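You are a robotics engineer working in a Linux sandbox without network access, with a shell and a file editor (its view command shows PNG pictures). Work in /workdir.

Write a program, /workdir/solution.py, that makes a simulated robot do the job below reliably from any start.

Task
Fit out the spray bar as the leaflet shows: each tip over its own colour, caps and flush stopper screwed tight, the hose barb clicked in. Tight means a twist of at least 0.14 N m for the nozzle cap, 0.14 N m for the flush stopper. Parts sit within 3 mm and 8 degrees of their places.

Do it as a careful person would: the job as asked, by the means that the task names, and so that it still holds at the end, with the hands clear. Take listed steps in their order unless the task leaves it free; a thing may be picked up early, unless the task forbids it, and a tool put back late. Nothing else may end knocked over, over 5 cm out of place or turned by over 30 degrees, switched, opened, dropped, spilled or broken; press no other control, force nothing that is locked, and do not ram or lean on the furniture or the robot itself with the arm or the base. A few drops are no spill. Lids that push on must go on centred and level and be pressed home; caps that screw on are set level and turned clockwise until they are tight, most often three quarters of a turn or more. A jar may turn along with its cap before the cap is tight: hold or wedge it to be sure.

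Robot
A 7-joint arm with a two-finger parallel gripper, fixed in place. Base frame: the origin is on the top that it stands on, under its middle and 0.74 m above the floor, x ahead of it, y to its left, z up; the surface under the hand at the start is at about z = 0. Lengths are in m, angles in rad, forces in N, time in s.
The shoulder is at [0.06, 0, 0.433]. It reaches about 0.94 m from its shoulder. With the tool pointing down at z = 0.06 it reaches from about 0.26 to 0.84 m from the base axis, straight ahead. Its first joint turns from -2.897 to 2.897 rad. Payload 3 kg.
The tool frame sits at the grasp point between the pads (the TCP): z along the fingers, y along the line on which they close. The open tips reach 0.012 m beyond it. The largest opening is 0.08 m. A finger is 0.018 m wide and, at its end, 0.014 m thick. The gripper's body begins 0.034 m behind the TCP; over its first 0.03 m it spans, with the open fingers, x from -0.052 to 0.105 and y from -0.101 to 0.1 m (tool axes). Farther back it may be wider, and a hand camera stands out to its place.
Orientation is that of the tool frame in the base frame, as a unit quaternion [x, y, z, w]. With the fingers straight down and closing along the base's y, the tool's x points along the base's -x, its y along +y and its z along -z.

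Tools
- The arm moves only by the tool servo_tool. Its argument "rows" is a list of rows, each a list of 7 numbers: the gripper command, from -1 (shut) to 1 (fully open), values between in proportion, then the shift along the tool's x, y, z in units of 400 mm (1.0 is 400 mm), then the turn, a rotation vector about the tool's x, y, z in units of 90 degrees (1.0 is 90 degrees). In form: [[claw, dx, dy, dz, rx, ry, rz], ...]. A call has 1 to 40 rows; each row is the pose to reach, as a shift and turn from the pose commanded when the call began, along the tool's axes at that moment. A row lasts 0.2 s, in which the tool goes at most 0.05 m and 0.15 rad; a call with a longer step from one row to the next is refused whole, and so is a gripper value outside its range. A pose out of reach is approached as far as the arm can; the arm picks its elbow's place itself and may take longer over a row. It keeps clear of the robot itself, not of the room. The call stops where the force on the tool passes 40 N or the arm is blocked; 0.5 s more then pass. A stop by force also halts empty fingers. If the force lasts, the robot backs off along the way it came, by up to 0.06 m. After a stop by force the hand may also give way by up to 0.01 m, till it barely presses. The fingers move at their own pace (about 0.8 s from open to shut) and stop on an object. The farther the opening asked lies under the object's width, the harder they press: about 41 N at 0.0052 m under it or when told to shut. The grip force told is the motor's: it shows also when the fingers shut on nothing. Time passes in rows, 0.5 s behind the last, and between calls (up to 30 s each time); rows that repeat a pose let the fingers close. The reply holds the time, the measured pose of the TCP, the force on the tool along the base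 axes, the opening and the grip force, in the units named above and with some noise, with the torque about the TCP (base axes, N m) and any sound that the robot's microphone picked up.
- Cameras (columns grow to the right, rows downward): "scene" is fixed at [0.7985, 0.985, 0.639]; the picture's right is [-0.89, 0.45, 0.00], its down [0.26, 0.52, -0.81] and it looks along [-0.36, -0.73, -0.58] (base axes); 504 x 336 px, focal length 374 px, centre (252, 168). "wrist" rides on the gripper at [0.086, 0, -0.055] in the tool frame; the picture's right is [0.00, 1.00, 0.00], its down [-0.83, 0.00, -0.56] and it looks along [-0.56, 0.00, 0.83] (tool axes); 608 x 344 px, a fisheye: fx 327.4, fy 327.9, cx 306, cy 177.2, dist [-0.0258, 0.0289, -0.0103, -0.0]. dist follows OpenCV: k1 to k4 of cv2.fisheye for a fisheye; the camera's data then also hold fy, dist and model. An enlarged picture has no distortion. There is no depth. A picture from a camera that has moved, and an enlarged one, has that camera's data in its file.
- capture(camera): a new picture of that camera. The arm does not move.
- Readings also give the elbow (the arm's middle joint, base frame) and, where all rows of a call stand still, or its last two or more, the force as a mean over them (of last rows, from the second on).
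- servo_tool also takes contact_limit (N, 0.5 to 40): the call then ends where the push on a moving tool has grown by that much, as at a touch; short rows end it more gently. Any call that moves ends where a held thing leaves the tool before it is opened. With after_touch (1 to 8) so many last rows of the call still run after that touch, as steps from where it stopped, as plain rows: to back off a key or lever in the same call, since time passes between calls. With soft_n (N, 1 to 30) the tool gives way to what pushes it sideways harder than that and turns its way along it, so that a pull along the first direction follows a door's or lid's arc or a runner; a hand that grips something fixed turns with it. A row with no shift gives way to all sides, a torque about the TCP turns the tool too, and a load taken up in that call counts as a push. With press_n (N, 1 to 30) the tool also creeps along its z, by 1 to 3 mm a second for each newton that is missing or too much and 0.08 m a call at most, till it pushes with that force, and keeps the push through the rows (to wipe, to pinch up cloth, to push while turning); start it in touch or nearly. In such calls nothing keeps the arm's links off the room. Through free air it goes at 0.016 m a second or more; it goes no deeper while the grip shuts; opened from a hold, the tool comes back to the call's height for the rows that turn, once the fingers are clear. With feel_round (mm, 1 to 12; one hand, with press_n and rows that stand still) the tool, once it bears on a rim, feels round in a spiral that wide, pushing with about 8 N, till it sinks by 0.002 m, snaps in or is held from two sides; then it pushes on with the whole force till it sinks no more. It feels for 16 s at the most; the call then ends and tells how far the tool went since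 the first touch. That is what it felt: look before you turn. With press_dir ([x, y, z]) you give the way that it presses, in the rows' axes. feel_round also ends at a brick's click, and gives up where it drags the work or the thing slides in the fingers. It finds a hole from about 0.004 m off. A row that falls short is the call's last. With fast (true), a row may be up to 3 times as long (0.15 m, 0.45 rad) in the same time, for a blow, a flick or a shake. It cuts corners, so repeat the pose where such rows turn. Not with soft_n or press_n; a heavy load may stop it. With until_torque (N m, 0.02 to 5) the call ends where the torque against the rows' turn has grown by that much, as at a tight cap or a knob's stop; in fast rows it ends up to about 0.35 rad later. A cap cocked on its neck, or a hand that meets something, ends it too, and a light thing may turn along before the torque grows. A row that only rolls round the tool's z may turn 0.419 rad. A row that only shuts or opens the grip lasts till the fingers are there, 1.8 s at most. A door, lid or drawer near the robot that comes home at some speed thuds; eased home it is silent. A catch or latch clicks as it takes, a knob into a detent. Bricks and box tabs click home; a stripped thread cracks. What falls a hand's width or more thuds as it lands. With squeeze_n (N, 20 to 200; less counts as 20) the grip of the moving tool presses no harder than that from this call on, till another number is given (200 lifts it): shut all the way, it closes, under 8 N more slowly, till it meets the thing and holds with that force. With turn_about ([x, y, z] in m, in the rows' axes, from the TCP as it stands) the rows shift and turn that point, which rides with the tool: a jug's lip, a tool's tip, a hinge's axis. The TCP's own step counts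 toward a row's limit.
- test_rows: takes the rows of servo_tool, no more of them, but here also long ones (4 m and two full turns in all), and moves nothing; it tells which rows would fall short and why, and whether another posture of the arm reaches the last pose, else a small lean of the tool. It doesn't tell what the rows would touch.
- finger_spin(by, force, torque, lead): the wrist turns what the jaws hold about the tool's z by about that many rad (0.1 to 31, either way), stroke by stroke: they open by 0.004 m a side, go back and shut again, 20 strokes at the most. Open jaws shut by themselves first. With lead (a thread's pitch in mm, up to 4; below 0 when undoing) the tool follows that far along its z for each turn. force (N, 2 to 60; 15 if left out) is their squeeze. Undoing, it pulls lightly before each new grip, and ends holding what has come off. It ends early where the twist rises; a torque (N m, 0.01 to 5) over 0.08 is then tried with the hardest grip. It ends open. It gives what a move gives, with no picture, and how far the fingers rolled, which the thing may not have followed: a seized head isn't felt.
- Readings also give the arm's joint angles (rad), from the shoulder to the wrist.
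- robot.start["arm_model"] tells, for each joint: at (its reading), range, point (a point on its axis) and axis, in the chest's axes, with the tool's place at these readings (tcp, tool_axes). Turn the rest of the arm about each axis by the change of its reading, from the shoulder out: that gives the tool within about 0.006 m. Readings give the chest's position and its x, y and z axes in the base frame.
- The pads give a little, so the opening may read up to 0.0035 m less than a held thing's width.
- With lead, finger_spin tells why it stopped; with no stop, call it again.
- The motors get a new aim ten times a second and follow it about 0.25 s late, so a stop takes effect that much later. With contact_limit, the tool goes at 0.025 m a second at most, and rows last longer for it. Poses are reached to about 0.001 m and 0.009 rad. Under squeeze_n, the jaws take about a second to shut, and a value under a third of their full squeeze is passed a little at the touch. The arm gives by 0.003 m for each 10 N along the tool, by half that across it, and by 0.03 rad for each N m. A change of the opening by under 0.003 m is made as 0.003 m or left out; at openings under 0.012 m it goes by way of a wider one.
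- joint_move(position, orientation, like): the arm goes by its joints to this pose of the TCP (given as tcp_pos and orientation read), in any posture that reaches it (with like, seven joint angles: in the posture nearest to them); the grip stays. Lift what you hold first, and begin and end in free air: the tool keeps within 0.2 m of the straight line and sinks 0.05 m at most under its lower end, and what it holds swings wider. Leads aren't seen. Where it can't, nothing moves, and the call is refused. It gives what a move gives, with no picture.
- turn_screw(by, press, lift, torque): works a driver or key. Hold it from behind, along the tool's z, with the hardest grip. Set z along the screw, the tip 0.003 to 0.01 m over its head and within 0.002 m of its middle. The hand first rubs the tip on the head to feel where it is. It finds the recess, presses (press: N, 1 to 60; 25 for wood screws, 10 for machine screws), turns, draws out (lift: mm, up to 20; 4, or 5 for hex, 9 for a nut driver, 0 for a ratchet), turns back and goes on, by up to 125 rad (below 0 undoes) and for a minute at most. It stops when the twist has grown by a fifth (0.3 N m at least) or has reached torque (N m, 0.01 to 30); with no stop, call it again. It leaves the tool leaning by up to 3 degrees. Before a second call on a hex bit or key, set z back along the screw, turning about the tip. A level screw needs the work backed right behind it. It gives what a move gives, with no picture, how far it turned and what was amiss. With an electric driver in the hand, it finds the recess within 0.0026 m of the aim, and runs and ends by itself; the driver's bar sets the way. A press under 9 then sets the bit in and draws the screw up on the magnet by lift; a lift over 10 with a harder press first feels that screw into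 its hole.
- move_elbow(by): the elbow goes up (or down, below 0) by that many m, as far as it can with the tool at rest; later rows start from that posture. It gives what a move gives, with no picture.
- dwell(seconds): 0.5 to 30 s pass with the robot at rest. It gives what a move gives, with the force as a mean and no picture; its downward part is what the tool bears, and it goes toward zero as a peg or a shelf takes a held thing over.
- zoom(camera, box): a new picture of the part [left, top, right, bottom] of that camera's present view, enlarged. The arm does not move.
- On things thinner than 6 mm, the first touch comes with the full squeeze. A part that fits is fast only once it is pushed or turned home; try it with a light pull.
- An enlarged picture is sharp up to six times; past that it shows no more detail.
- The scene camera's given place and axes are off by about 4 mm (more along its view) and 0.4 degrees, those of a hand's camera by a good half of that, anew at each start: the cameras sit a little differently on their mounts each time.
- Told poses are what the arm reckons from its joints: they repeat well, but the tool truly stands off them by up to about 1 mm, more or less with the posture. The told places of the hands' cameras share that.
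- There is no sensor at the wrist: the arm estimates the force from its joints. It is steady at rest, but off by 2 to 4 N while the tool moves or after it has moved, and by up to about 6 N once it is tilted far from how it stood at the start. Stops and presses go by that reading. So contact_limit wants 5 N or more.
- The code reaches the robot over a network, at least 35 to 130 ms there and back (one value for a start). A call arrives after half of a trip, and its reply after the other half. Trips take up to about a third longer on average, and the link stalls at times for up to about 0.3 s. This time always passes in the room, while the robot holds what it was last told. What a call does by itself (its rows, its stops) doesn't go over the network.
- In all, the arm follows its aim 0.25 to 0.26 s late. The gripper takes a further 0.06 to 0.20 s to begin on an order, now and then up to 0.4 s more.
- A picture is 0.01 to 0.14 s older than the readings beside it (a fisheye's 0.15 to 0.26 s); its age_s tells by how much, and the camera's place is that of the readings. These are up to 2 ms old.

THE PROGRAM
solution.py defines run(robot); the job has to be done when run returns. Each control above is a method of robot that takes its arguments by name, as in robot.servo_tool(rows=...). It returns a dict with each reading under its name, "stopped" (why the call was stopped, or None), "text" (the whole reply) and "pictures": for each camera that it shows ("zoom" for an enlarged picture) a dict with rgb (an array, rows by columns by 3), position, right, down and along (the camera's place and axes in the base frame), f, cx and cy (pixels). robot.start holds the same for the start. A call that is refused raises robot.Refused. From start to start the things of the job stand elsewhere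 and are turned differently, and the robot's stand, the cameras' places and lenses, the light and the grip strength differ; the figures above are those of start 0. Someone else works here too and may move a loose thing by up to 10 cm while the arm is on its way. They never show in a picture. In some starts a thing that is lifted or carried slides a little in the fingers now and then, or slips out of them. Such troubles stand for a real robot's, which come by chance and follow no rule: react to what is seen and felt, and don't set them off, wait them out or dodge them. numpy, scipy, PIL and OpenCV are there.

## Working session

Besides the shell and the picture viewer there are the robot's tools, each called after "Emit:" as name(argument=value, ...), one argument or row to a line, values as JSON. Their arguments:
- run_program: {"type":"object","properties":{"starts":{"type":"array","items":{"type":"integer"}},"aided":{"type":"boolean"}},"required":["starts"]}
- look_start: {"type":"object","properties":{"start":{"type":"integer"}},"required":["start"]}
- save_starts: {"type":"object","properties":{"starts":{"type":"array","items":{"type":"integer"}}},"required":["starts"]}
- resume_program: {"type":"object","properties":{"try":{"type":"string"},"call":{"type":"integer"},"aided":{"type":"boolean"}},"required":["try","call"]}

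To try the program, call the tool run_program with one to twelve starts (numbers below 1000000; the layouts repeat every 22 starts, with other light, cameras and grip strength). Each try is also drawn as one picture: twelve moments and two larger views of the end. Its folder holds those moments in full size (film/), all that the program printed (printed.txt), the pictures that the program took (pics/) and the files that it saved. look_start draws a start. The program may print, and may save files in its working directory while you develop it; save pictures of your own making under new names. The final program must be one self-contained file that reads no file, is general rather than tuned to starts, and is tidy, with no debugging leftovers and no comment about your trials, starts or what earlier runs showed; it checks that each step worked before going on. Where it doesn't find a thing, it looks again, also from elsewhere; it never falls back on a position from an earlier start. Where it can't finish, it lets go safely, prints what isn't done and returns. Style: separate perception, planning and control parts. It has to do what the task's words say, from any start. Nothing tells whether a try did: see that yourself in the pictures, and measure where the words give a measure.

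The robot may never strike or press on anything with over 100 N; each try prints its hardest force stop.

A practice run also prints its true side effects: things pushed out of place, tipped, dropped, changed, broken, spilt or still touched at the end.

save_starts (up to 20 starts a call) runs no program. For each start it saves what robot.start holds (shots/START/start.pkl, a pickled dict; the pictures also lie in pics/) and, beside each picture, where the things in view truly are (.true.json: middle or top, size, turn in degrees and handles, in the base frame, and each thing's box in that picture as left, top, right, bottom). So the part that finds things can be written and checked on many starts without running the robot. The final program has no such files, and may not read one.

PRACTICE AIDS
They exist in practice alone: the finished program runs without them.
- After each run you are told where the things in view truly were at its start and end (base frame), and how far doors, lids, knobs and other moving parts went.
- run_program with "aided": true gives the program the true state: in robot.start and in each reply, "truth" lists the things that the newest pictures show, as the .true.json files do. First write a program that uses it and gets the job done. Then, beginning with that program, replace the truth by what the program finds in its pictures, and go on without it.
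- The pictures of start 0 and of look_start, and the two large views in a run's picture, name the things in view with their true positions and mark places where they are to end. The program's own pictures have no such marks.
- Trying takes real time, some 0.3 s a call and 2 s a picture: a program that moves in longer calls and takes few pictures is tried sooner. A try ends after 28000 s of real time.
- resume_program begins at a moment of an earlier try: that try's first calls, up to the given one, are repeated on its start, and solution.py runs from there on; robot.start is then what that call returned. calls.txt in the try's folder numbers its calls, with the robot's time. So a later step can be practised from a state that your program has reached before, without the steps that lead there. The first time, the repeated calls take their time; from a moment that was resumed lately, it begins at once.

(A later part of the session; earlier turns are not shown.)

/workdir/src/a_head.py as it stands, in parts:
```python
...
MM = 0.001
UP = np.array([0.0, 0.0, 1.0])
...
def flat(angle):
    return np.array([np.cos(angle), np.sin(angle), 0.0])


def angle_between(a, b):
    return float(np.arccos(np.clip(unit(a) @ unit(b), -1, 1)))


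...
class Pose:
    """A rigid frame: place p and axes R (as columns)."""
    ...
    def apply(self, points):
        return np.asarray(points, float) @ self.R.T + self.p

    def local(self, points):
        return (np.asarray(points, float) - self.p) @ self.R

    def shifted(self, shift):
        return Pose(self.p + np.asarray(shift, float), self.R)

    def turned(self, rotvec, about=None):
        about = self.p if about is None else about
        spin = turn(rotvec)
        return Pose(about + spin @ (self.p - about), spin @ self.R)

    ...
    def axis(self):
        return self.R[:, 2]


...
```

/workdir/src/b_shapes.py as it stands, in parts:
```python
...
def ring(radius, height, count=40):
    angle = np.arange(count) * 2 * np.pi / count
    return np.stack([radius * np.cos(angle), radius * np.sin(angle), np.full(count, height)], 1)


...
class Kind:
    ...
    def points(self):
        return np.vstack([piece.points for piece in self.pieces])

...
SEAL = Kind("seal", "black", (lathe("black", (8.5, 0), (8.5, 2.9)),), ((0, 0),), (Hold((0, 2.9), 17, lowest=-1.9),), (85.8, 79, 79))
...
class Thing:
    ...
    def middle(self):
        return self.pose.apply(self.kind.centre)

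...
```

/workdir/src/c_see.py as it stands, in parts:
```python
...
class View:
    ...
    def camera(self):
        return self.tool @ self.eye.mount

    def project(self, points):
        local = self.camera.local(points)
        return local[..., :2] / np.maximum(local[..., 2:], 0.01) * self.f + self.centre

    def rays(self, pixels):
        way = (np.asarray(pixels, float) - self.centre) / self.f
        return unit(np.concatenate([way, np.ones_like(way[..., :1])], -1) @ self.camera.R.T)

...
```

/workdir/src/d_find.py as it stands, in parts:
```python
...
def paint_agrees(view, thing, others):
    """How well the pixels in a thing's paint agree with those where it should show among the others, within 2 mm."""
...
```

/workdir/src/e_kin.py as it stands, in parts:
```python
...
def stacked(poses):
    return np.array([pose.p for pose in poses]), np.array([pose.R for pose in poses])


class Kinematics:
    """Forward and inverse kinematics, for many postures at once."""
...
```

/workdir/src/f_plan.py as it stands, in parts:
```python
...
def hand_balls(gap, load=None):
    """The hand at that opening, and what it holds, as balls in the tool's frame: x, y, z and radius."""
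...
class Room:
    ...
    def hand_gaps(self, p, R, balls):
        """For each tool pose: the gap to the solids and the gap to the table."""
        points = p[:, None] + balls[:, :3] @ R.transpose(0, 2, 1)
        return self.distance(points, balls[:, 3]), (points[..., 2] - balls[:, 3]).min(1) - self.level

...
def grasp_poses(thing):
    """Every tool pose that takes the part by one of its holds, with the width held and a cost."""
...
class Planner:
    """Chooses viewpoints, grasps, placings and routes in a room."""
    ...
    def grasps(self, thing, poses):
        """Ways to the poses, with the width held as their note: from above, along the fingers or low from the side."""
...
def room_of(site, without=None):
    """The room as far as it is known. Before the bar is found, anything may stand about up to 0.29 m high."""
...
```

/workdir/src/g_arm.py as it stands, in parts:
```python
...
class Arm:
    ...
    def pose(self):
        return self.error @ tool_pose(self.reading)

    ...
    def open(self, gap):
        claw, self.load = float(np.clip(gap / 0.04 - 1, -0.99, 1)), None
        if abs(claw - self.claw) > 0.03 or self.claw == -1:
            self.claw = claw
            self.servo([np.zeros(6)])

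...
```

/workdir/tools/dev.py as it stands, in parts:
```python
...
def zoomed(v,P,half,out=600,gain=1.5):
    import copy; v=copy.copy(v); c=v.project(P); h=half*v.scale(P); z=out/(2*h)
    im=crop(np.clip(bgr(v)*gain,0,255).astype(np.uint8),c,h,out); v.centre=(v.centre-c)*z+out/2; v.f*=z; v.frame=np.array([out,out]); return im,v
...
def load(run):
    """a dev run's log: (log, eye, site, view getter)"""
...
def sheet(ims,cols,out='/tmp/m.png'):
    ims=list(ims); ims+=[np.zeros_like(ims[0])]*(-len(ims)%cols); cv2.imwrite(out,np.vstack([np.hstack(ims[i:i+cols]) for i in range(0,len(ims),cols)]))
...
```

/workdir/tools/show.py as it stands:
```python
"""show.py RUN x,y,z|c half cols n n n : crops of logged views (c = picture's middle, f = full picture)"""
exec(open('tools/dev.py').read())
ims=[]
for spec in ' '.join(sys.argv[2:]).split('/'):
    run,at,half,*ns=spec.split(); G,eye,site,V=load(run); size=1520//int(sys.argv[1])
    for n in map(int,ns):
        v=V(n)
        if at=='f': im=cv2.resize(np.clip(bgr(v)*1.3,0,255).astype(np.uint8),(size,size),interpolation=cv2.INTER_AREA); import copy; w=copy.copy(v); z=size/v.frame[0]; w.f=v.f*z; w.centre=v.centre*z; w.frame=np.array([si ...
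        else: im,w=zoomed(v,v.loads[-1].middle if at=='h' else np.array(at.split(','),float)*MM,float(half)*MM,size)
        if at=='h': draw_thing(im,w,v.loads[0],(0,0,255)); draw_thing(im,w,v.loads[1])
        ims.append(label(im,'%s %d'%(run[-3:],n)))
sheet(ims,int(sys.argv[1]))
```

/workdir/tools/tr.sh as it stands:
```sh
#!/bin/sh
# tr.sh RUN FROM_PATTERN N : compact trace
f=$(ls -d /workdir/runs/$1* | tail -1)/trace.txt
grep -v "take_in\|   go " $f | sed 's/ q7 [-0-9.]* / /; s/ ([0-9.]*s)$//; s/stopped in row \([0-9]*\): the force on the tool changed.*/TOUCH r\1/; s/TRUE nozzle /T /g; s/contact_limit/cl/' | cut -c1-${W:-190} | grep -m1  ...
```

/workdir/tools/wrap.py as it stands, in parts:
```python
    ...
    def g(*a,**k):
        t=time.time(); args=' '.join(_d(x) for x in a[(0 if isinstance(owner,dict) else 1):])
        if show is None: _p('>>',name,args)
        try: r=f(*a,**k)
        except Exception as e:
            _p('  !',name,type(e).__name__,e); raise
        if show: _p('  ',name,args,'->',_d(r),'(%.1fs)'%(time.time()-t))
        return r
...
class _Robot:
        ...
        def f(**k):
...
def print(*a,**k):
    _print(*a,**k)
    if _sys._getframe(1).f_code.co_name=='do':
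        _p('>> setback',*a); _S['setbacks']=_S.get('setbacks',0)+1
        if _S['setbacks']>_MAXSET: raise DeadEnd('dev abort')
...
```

```bash
cd /workdir && export PYTHONPATH=$PYTHONPATH:. && cat > /tmp/a.py <<'E'
exec(open('tools/dev.py').read())
G,eye,site,V=load('025_start117'); ims=[]
def circ(im,w,P,r,c):
    for p in w.project(P+ring(r*MM,0,36)): cv2.circle(im,tuple(np.round(p*16).astype(int)),14,c,-1,cv2.LINE_AA,4)
for n in (42,43):
    v=V(n); t=v.loads[1]; im,w=zoomed(v,t.middle,0.014,500,4); circ(im,w,t.pose.p+2.9*MM*UP,8.5,(0,255,0)); circ(im,w,t.pose.p+2.9*MM*UP,5,(0,0,255)); ims.append(im)
v=V(44); P=np.array([0.310,-0.1652,0.083]); im,w=zoomed(v,P,0.016,500,3); ims.append(im)
for n in (45,46,47):
    v=V(n); P=np.array([0.310,-0.1652,0.083]) if n==45 else np.array([0.72,-0.195,0.017]); im,w=zoomed(v,P,0.016,500,3); ims.append(im)
sheet(ims,3)
E
python /tmp/a.py
```

```text
(no output)
```

View /tmp/m.png

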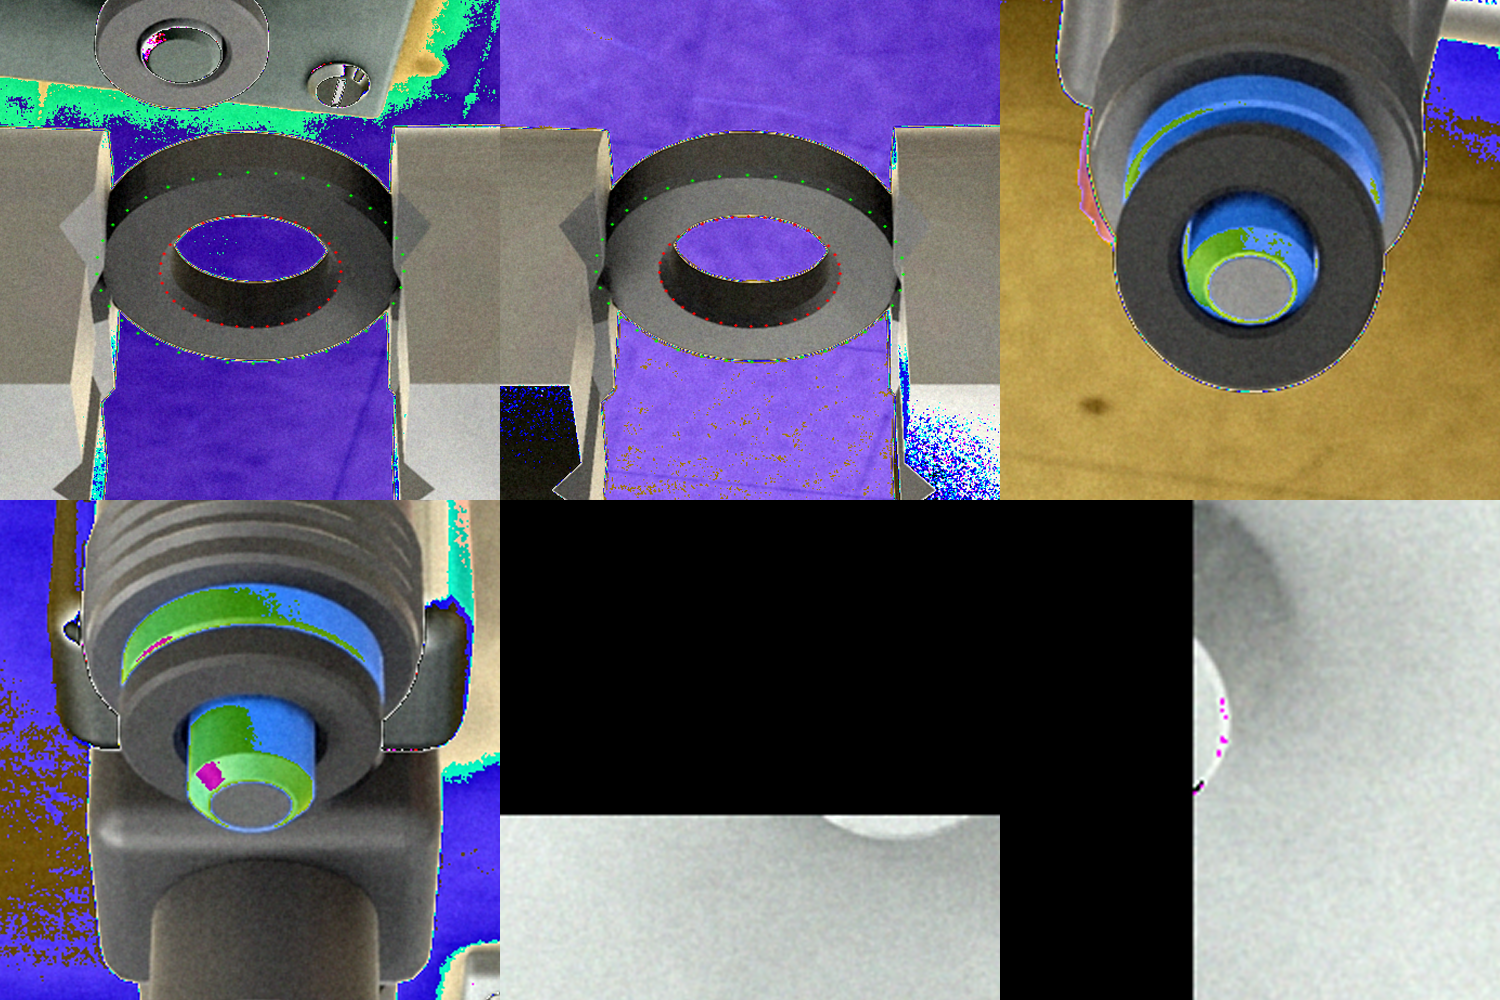

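```bash
cd /workdir && export PYTHONPATH=$PYTHONPATH:. && W=165 tools/tr.sh 025_start112 "slipped out of the fingers$" 34 | grep -v "joint 0\|servo 1  " | tail -26; cat > /tmp/a.py <<'E'
exec(open('tools/dev.py').read())
G,eye,site,V=load('025_start117')
for n,pts in ((42,((60,228),(95,195),(95,262),(440,228),(55,490))),(43,((58,228),(440,228)))):
    v=V(n); t=v.loads[1]; im,w=zoomed(v,t.middle,0.014,500,4)
    o=w.tool.local(w.camera.p); r=w.rays(np.array(pts))@w.tool.R
    print((o+r*((8.75*MM-o[0])/r[:,:1]))*1000, w.tool.local(t.middle)*1000)
import re
for r in sorted(glob.glob('runs/025_*')):
    G=pickle.load(open(r+'/log.pkl','rb'))
    out=[]
    for l in G['views']:
        if 'load' in l and l['load'][0][0]=='seal' and l['load'][0][3]==1.0:
            a,b=(Thing(SEAL,Pose(p,R)) for k,p,R,m in l['load']); d=b.middle-a.middle
            if np.linalg.norm(d)>0.25*MM: out.append('%.1f>%.1f(%.0f)'%(a.middle[2]*1000,(a.middle[2]+d[2]+d[0]*0.75)*1000,np.degrees(np.arcsin(b.pose.axis[1]))))
    print(r[-3:],*out)
E
python /tmp/a.py
```

```text
>> setback seal, middle nozzle: it slipped out of the fingers
>> scan [ 0.7701 -0.1937  0.0866]
     #158 view 51
     #160 view 52
     #162 view 53
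   examine <seal [ 719.6 -194.7   14. ] fl12.6 tilt0 yaw-1 m0.95> -> <seal [ 720.7 -194.3   16.8] fl15.4 tilt0 yaw1 m0.96>
>> pick <seal [ 720.7 -194.3   16.8] fl15.4 tilt0 yaw1 m0.96> chain
     #166 view 54 TRUE rubber seal [0.72, -0.195, 0.017] tilt0 yaw-180.0 z[0.015, 0.018]
   fit [<view 54>] <seal [ 720.6 -194.6   16.8] fl15.3 tilt1 yaw1 m1.00> moved [-0.1 -0.3 -0. ]
     #167 servo 14 {'cl': 7} t308 [ 720.4 -194.9   34. ] F [0.0, -1.3, 2.4] Mz 0.18 gap 29.1  
     #168 servo 8 {'cl': 7} t310 [ 720.7 -195.2   27. ] F [0.8, -2.0, 2.4] Mz 0.12 gap 29.1  
   feel_along [[ 720.6 -194.6   86.3] [ 720.6 -194.6   26.3]] -> 0.0000
     #169 servo 1 {'squeeze_n': 20} t312 [ 720.8 -195.2   27.1] F [0.6, -2.0, 2.5] Mz 0.13 gap 15.1  
     #170 servo 6  t314 [ 720.5 -194.6   86.5] F [-0.7, -0.7, -0.4] Mz 0.07 gap 15.1  
     #171 view 55 TRUE rubber seal [0.72, -0.195, 0.078] tilt5 yaw-178.0 z[0.076, 0.08]
   in hand <seal [ 720.5 -194.3   77.6] fl75.4 tilt5 yaw1 m1.00> moved [-0.2  0.1 -1.4] [-3.6  3.6  0.1]
>> put [ 450.5 -214.6   78.8] middle nozzle
     #174 view 56 TRUE rubber seal [0.451, -0.215, 0.129] tilt1 yaw-179.0 z[0.127, 0.131]
   in hand <seal [ 450.5 -214.8  128.8] fl127.3 tilt0 yaw0 m1.00> moved [-0.1  0.   0. ] [-0. -0.  0.]
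     #175 servo 10 {'cl': 9} t320 [ 451.3 -214.2  103.9] F [0.9, -1.6, 1.8] Mz 0.12 gap 15.1  
     #176 servo 10 {'cl': 9} t322 [ 451.6 -214.4   92.2] F [-1.9, -1.3, 2.2] Mz 0.1 gap 15.1  
   feel_along [[ 451.2 -214.   137.4] [ 451.2 -214.    91.9]] 0.0116 9 -> 0.0000
     #178 servo 5  t325 [ 450.6 -214.   137.2] F [0.2, -2.7, -0.4] Mz 0.17 gap 23.0  
>> check_seat <seal [ 450.5 -214.6   80.2] fl78.8 tilt0 yaw0 m1.00> middle nozzle
     #179 view 57 T strainer [0.45, -0.215, 0.071] tilt0 yaw-148.0 z[0.054, 0.087] TRUE rubber seal [0.45, -0.215, 0.081] tilt0 yaw-174.0 z[0.079, 0.082]
   seal_shows <view 57> <seal [ 450.5 -214.6   80.2] fl78.8 tilt0 yaw0 m1.00> Site -> [0.6469 0.4674]
[[  8.75    -9.3645   3.2918]
 [  8.75    -7.7883   5.3061]
 [  8.75    -7.4113   1.2886]
 [  8.75     9.8115   3.2835]
 [  8.75    -8.0748 -10.4736]] [-0.72   -0.0571  8.981 ]
[[ 8.75   -9.4328  3.2871]
 [ 8.75    9.8224  3.2787]] [-0.8161 -0.0362  9.0484]
110 9.9>8.3(3) 9.5>7.9(2)
111 9.4>8.2(2) 9.6>8.2(1) 9.5>8.2(-2)
112 9.9>9.4(-3) 9.7>9.7(-3) 10.1>8.5(-4)
113 9.4>8.1(7) 8.8>7.8(-1) 9.5>8.8(6)
114 10.2>8.2(2) 9.6>7.9(-10) 9.2>7.9(3)
115 10.1>9.0(3) 8.7>7.4(1) 9.5>8.3(-16)
116 9.5>10.0(1) 8.9>8.0(1)
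117 9.1>8.7(-1) 9.6>8.1(-10) 8.8>7.2(11)
118 8.9>8.1(-1) 9.6>8.3(-7)
119 10.0>7.8(9) 10.1>8.7(7) 9.4>7.6(3)
120 9.1>8.1(-6) 8.3>9.6(-5) 9.4>8.3(16)
```

```bash
cd /workdir && export PYTHONPATH=$PYTHONPATH:. && W=185 tools/tr.sh 025_start112 "do seal third" 22 | grep -v "joint 0\|servo 1  "; python tools/show.py 3 025_start112 785,-200,6 45 58 59 / 025_start112 f 0 60 61 62 63
```

```text
>> do seal third nozzle
     #181 view 58
     #183 view 59
   examine <seal [ 786.  -200.9    6.4] fl4.9 tilt0 yaw-2 m0.87> -> <seal [ 785.6 -200.4    6.2] fl4.8 tilt0 yaw1 m0.94>
>> drag <seal [ 785.6 -200.4    6.2] fl4.8 tilt0 yaw1 m0.94> generator
     #187 servo 25 {'cl': 7} t345 [ 785.9 -197.9   23.5] F [1.3, -0.4, -0.5] Mz 0.0 gap 0.0  
     #188 servo 5 {'cl': 7} t346 [ 786.7 -200.7   23.3] F [1.4, -1.2, 0.3] Mz 0.03 gap 0.0  
   feel_along [[ 800.  -147.4   70.2] [ 800.  -147.4   23.2] [ 785.7 -200.5   23.2]] 0.0030 -> 0.0000
     #189 servo 4 {'cl': 5} t348 [ 786.7 -200.7   23.2] F [1.4, -1.3, 0.4] Mz 0.03 gap 0.0  
     #190 servo 7 {'cl': 5} t350 [ 785.8 -201.    20.6] F [0.2, -2.8, 3.3] Mz 0.12 gap 0.0  ['TOUCH r7
   feel_along [[ 785.7 -200.5   23.2] [ 785.7 -200.5   16.2]] -> 0.0042
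     #192 servo 28 {'cl': 18} t357 [ 799.8 -147.5   17.8] F [-0.5, -3.3, 0.8] Mz 0.1 gap 0.0  
     #194 servo 4  t359 [ 799.5 -148.3   69.8] F [0.4, -2.2, 1.0] Mz 0.01 gap 0.0  
     #196 view 60
   examine <seal [ 799.9 -147.3    6.2] fl4.8 tilt0 yaw1 m1.00> -> None
>> scan [ 0.7999 -0.1473  0.0062]
```

View /tmp/m.png

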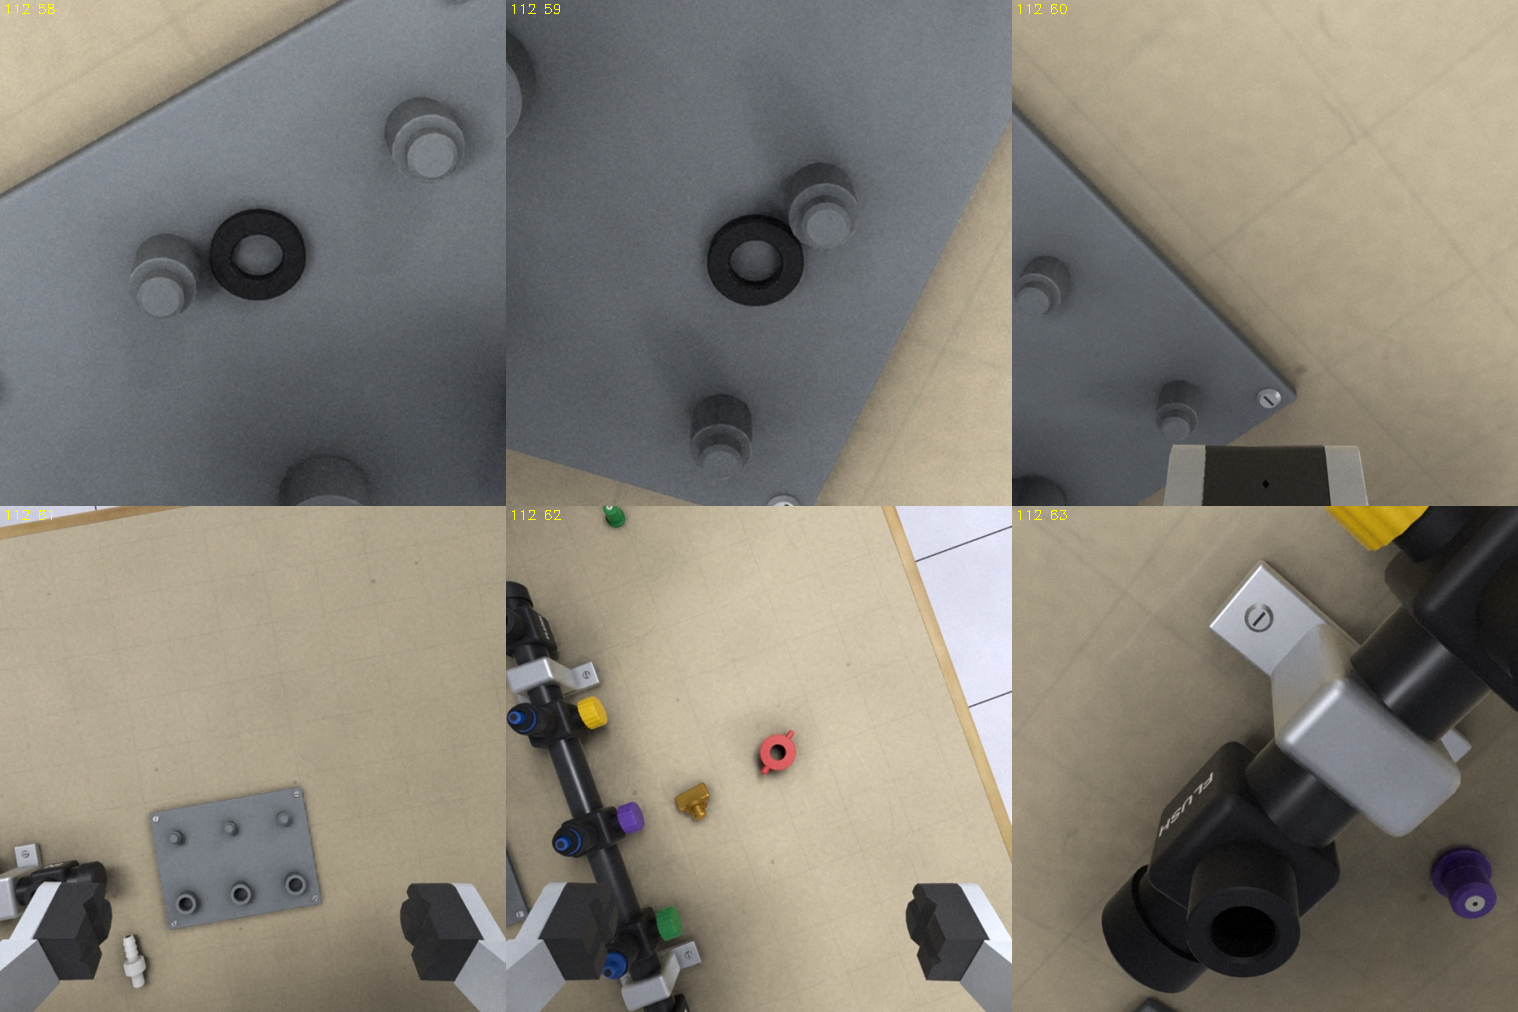

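```bash
cd /workdir && export PYTHONPATH=$PYTHONPATH:. && cat > /tmp/a.py <<'E'
exec(open('tools/dev.py').read())
G,eye,site,V=load('025_start112'); v=V(59); kin=Kinematics(G['start']); q=G['views'][59]['q']
t=Thing(SEAL,Pose(np.array([0.7856,-0.2004,0.0048]),np.eye(3))); print(site.bar.level)
room=room_of(site); P=Planner(kin,room,q,[])
gp=list(grasp_poses(t)); print(len(gp),[(g[0].p[2].round(4),round(g[2],1)) for g in gp[:7]])
print(room.hand_gaps(*stacked([g[0] for g in gp]),hand_balls(0.029))[0].round(4))
print(len(list(P.grasps(t,gp))))
E
python /tmp/a.py
```

```text
-0.00022794074378321125
72 [(np.float64(0.0197), np.float64(11.1)), (np.float64(0.0193), np.float64(13.6)), (np.float64(0.0197), np.float64(11.1)), (np.float64(0.0193), np.float64(13.6)), (np.float64(0.0197), np.float64(11.1)), (np.float64(0.0193), np.float64(13.6)), (np.float64(0.0197), np.float64(11.1))]
[-0.0036 -0.0037 -0.0033 -0.0045 -0.0016 -0.0023 -0.0023 -0.0024 -0.0014 -0.0028 -0.0008 -0.0007 -0.0029 -0.0028  0.0004  0.0005  0.001  -0.0002  0.0007  0.0009  0.001
 -0.0019  0.001   0.0009  0.001   0.0009  0.001   0.0009  0.001   0.0009  0.001  -0.0009  0.001   0.0009  0.001   0.0009  0.001   0.0009  0.001  -0.0028 -0.0004  0.0005
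  0.001  -0.0002 -0.0014 -0.0009 -0.0011 -0.0009 -0.0015 -0.0021 -0.0025 -0.0026 -0.0038 -0.0039 -0.0033 -0.0045 -0.0033 -0.0032 -0.0026 -0.0025 -0.0022 -0.0019 -0.0029
 -0.0031 -0.0029 -0.0031 -0.0019 -0.0018 -0.0028 -0.0027 -0.0035 -0.0034]
0
```

```bash
cd /workdir && export PYTHONPATH=$PYTHONPATH:. && cat > /tmp/a.py <<'E'
exec(open('tools/dev.py').read())
import re
for r in sorted(glob.glob('runs/025_*')):
    G,eye,site,V=load(r)
    for l in open(r+'/trace.txt'):
        if m:=re.match(r'   seal_shows <view (\d+)> <seal \[([-\d. ]+)\]',l):
            v=V(int(m[1])); P=np.array(m[2].split(),float)*MM; seal=Thing(SEAL,Pose(P-SEAL.centre,np.eye(3)))
            tr=[t for t in v.truth if t['name']=='rubber seal' and np.linalg.norm(np.array(t['centre'])-P)<0.02]
            t0=time.time()
            hyp=[seal]+[Thing(SEAL,seal.pose.turned(0.5*flat(a),seal.middle).shifted(3.9*MM*UP)) for a in np.radians(np.arange(0,360,45))]
            strainer = min(site.fitted, key=lambda other: np.linalg.norm(other.middle - seal.middle))
            port = [(piece, pose) for piece, pose in site.bar.solids if np.linalg.norm(pose.apply(piece.points.mean(0)) - seal.middle) < 0.06]
            s=[paint_agrees(v,strainer,port+h.solids) for h in hyp]; b=paint_agrees(v,strainer,port)
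            print(r[-3:],m[1],'tilt',[t['tilt'] for t in tr],'flat %.2f bare %.2f askew %.2f'%(s[0],b,max(s[1:])),'view %.0f'%np.degrees(angle_between(P-v.camera.p,-UP)),'%.1fs'%(time.time()-t0))
E
python /tmp/a.py
```

```text
110 44 tilt [0] flat 0.72 bare 0.50 askew 0.64 view 54 0.9s
110 50 tilt [32] flat 0.57 bare 0.51 askew 0.71 view 45 0.8s
110 51 tilt [30] flat 0.20 bare 0.20 askew 0.23 view 40 0.4s
110 52 tilt [30] flat 0.22 bare 0.22 askew 0.24 view 40 0.4s
110 53 tilt [] flat 0.42 bare 0.42 askew 0.42 view 40 0.4s
110 60 tilt [0] flat 0.00 bare 0.00 askew 0.00 view 39 0.9s
110 61 tilt [0] flat 0.23 bare 0.23 askew 0.23 view 40 0.4s
110 62 tilt [0] flat 0.44 bare 0.44 askew 0.45 view 40 0.4s
110 63 tilt [0] flat 0.26 bare 0.26 askew 0.26 view 40 0.4s
111 44 tilt [30] flat 0.57 bare 0.50 askew 0.69 view 39 0.8s
111 45 tilt [0] flat 0.17 bare 0.17 askew 0.17 view 39 0.4s
111 51 tilt [0] flat 0.66 bare 0.43 askew 0.61 view 38 0.9s
111 57 tilt [27] flat 0.57 bare 0.52 askew 0.71 view 47 0.7s
111 58 tilt [0] flat 0.26 bare 0.26 askew 0.26 view 39 0.3s
112 46 tilt [23] flat 0.56 bare 0.51 askew 0.71 view 46 0.7s
112 47 tilt [0] flat 0.21 bare 0.21 askew 0.22 view 41 0.4s
112 57 tilt [0] flat 0.64 bare 0.47 askew 0.61 view 42 0.8s
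113 49 tilt [0] flat 0.68 bare 0.47 askew 0.59 view 45 0.8s
113 55 tilt [0] flat 0.54 bare 0.33 askew 0.50 view 15 0.9s
113 61 tilt [0] flat 0.64 bare 0.46 askew 0.64 view 41 0.9s
114 44 tilt [0] flat 0.67 bare 0.41 askew 0.52 view 37 0.9s
114 50 tilt [0] flat 0.66 bare 0.48 askew 0.67 view 45 0.8s
114 56 tilt [0] flat 0.62 bare 0.44 askew 0.61 view 38 0.8s
115 44 tilt [0] flat 0.69 bare 0.43 askew 0.59 view 40 0.9s
115 50 tilt [0] flat 0.70 bare 0.43 askew 0.56 view 40 0.9s
115 56 tilt [0] flat 0.72 bare 0.52 askew 0.67 view 54 0.9s
116 53 tilt [0] flat 0.74 bare 0.52 askew 0.69 view 53 1.0s
116 59 tilt [0] flat 0.65 bare 0.44 askew 0.57 view 37 1.0s
116 65 tilt [0] flat 0.64 bare 0.44 askew 0.60 view 37 1.1s
117 44 tilt [27] flat 0.59 bare 0.49 askew 0.72 view 38 1.0s
117 45 tilt [0] flat 0.15 bare 0.15 askew 0.25 view 53 0.4s
117 51 tilt [0] flat 0.64 bare 0.45 askew 0.58 view 39 0.9s
117 57 tilt [0] flat 0.64 bare 0.45 askew 0.64 view 40 1.0s
118 44 tilt [0] flat 0.54 bare 0.32 askew 0.50 view 14 1.1s
118 50 tilt [0] flat 0.67 bare 0.45 askew 0.55 view 40 1.0s
118 56 tilt [0] flat 0.68 bare 0.49 askew 0.63 view 47 1.0s
119 44 tilt [0] flat 0.67 bare 0.42 askew 0.54 view 37 1.0s
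119 50 tilt [0] flat 0.67 bare 0.44 askew 0.59 view 39 1.0s
119 56 tilt [0] flat 0.66 bare 0.45 askew 0.63 view 40 1.0s
120 50 tilt [0] flat 0.69 bare 0.41 askew 0.56 view 39 0.9s
120 56 tilt [0] flat 0.65 bare 0.41 askew 0.60 view 32 0.9s
120 62 tilt [0] flat 0.56 bare 0.30 askew 0.41 view 14 0.9s
```

```bash
cd /workdir && for r in 114 116 118; do grep -B9 -A8 -m1 "^>> setback.*missed it" runs/025_start$r/trace.txt | grep -v "joint 0\|take_in\|   go\|^  ! " | sed 's/ q7 [-0-9.]* / /; s/ ([0-9.]*s)$//' | cut -c1-185 | grep -v "servo 1  \|servo 5  \|servo 6  "; echo; done
```

```text
     #408 view 98 TRUE hose barb [0.86, 0.233, 0.009] tilt90 yaw116.0 z[0.0, 0.018]
   fit [<view 98>] <hose barb [860.8 233.    9.1] fl0.1 tilt90 yaw116 m0.98> moved [-0.1  0.2  0. ]
     #409 servo 14 {'contact_limit': 7} t749 [851.6 237.7  21.8] F [-0.3, -1.3, 1.3] Mz 0.22 gap 44.5  
     #410 servo 8 {'contact_limit': 7} t752 [851.7 238.3  14.3] F [0.1, -1.5, 1.8] Mz 0.18 gap 44.5  ['stopped in row 8: the force on the tool changed by as much as was asked; the comma
   feel_along [[852.1 239.2  75.1] [852.1 239.2  15.1]] -> 0.0012
     #411 servo 1 {'squeeze_n': 200} t753 [851.6 238.5  14.3] F [0.5, -1.1, 0.9] Mz 0.09 gap 16.3  
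>> setback hose barb, IN: the fingers missed it
     #415 view 99
     #417 view 100

     #56 view 23 TRUE nozzle strainer [0.624, 0.291, 0.017] tilt0 yaw-82.0 z[0.0, 0.033]
   fit [<view 23>] <strainer [625.2 290.2  16.4] fl-0.2 tilt0 yaw-0 m0.96> moved [ 0.5 -0.6  0. ]
     #57 servo 14 {'contact_limit': 7} t130 [625.  290.5  46.4] F [1.2, 0.3, -0.6] Mz 0.02 gap 19.6  
     #58 servo 8 {'contact_limit': 7} t132 [624.5 289.8  38.3] F [1.4, 0.2, -1.0] Mz 0.01 gap 19.6  
   feel_along [[625.2 290.2  98.3] [625.2 290.2  38.3]] -> 0.0000
     #59 servo 1 {'squeeze_n': 200} t134 [624.5 290.2  38.5] F [1.4, -0.2, -0.8] Mz 0.01 gap 0.0  
>> setback strainer, first nozzle: the fingers missed it
     #63 view 24
   examine <strainer [624.7 290.8  16.3] fl-0.2 tilt0 yaw-0 m0.85> -> None
>> scan [0.6247 0.2908 0.0163]

     #304 view 84 TRUE nozzle cap [0.587, 0.193, 0.01] tilt0 yaw88.0 z[0.0, 0.02]
   fit [<view 84>] <cap [587.2 193.   10.2] fl0.1 tilt0 yaw88 m0.97> moved [-0.1  0.2  0.2]
     #305 servo 14 {'contact_limit': 7} t547 [587.3 193.6  27.1] F [-0.4, -0.8, -0.6] Mz 0.19 gap 41.6  
     #306 servo 8 {'contact_limit': 7} t549 [587.4 193.6  18.8] F [0.5, -0.5, -0.5] Mz 0.19 gap 41.6  
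   feel_along [[587.2 193.   79.2] [587.2 193.   19.2]] -> 0.0000
     #307 servo 1 {'squeeze_n': 200} t550 [587.4 193.6  18.8] F [0.5, -0.4, -0.6] Mz 0.21 gap 0.0  
>> setback cap, middle nozzle: the fingers missed it
     #312 view 85
     #314 view 86
```

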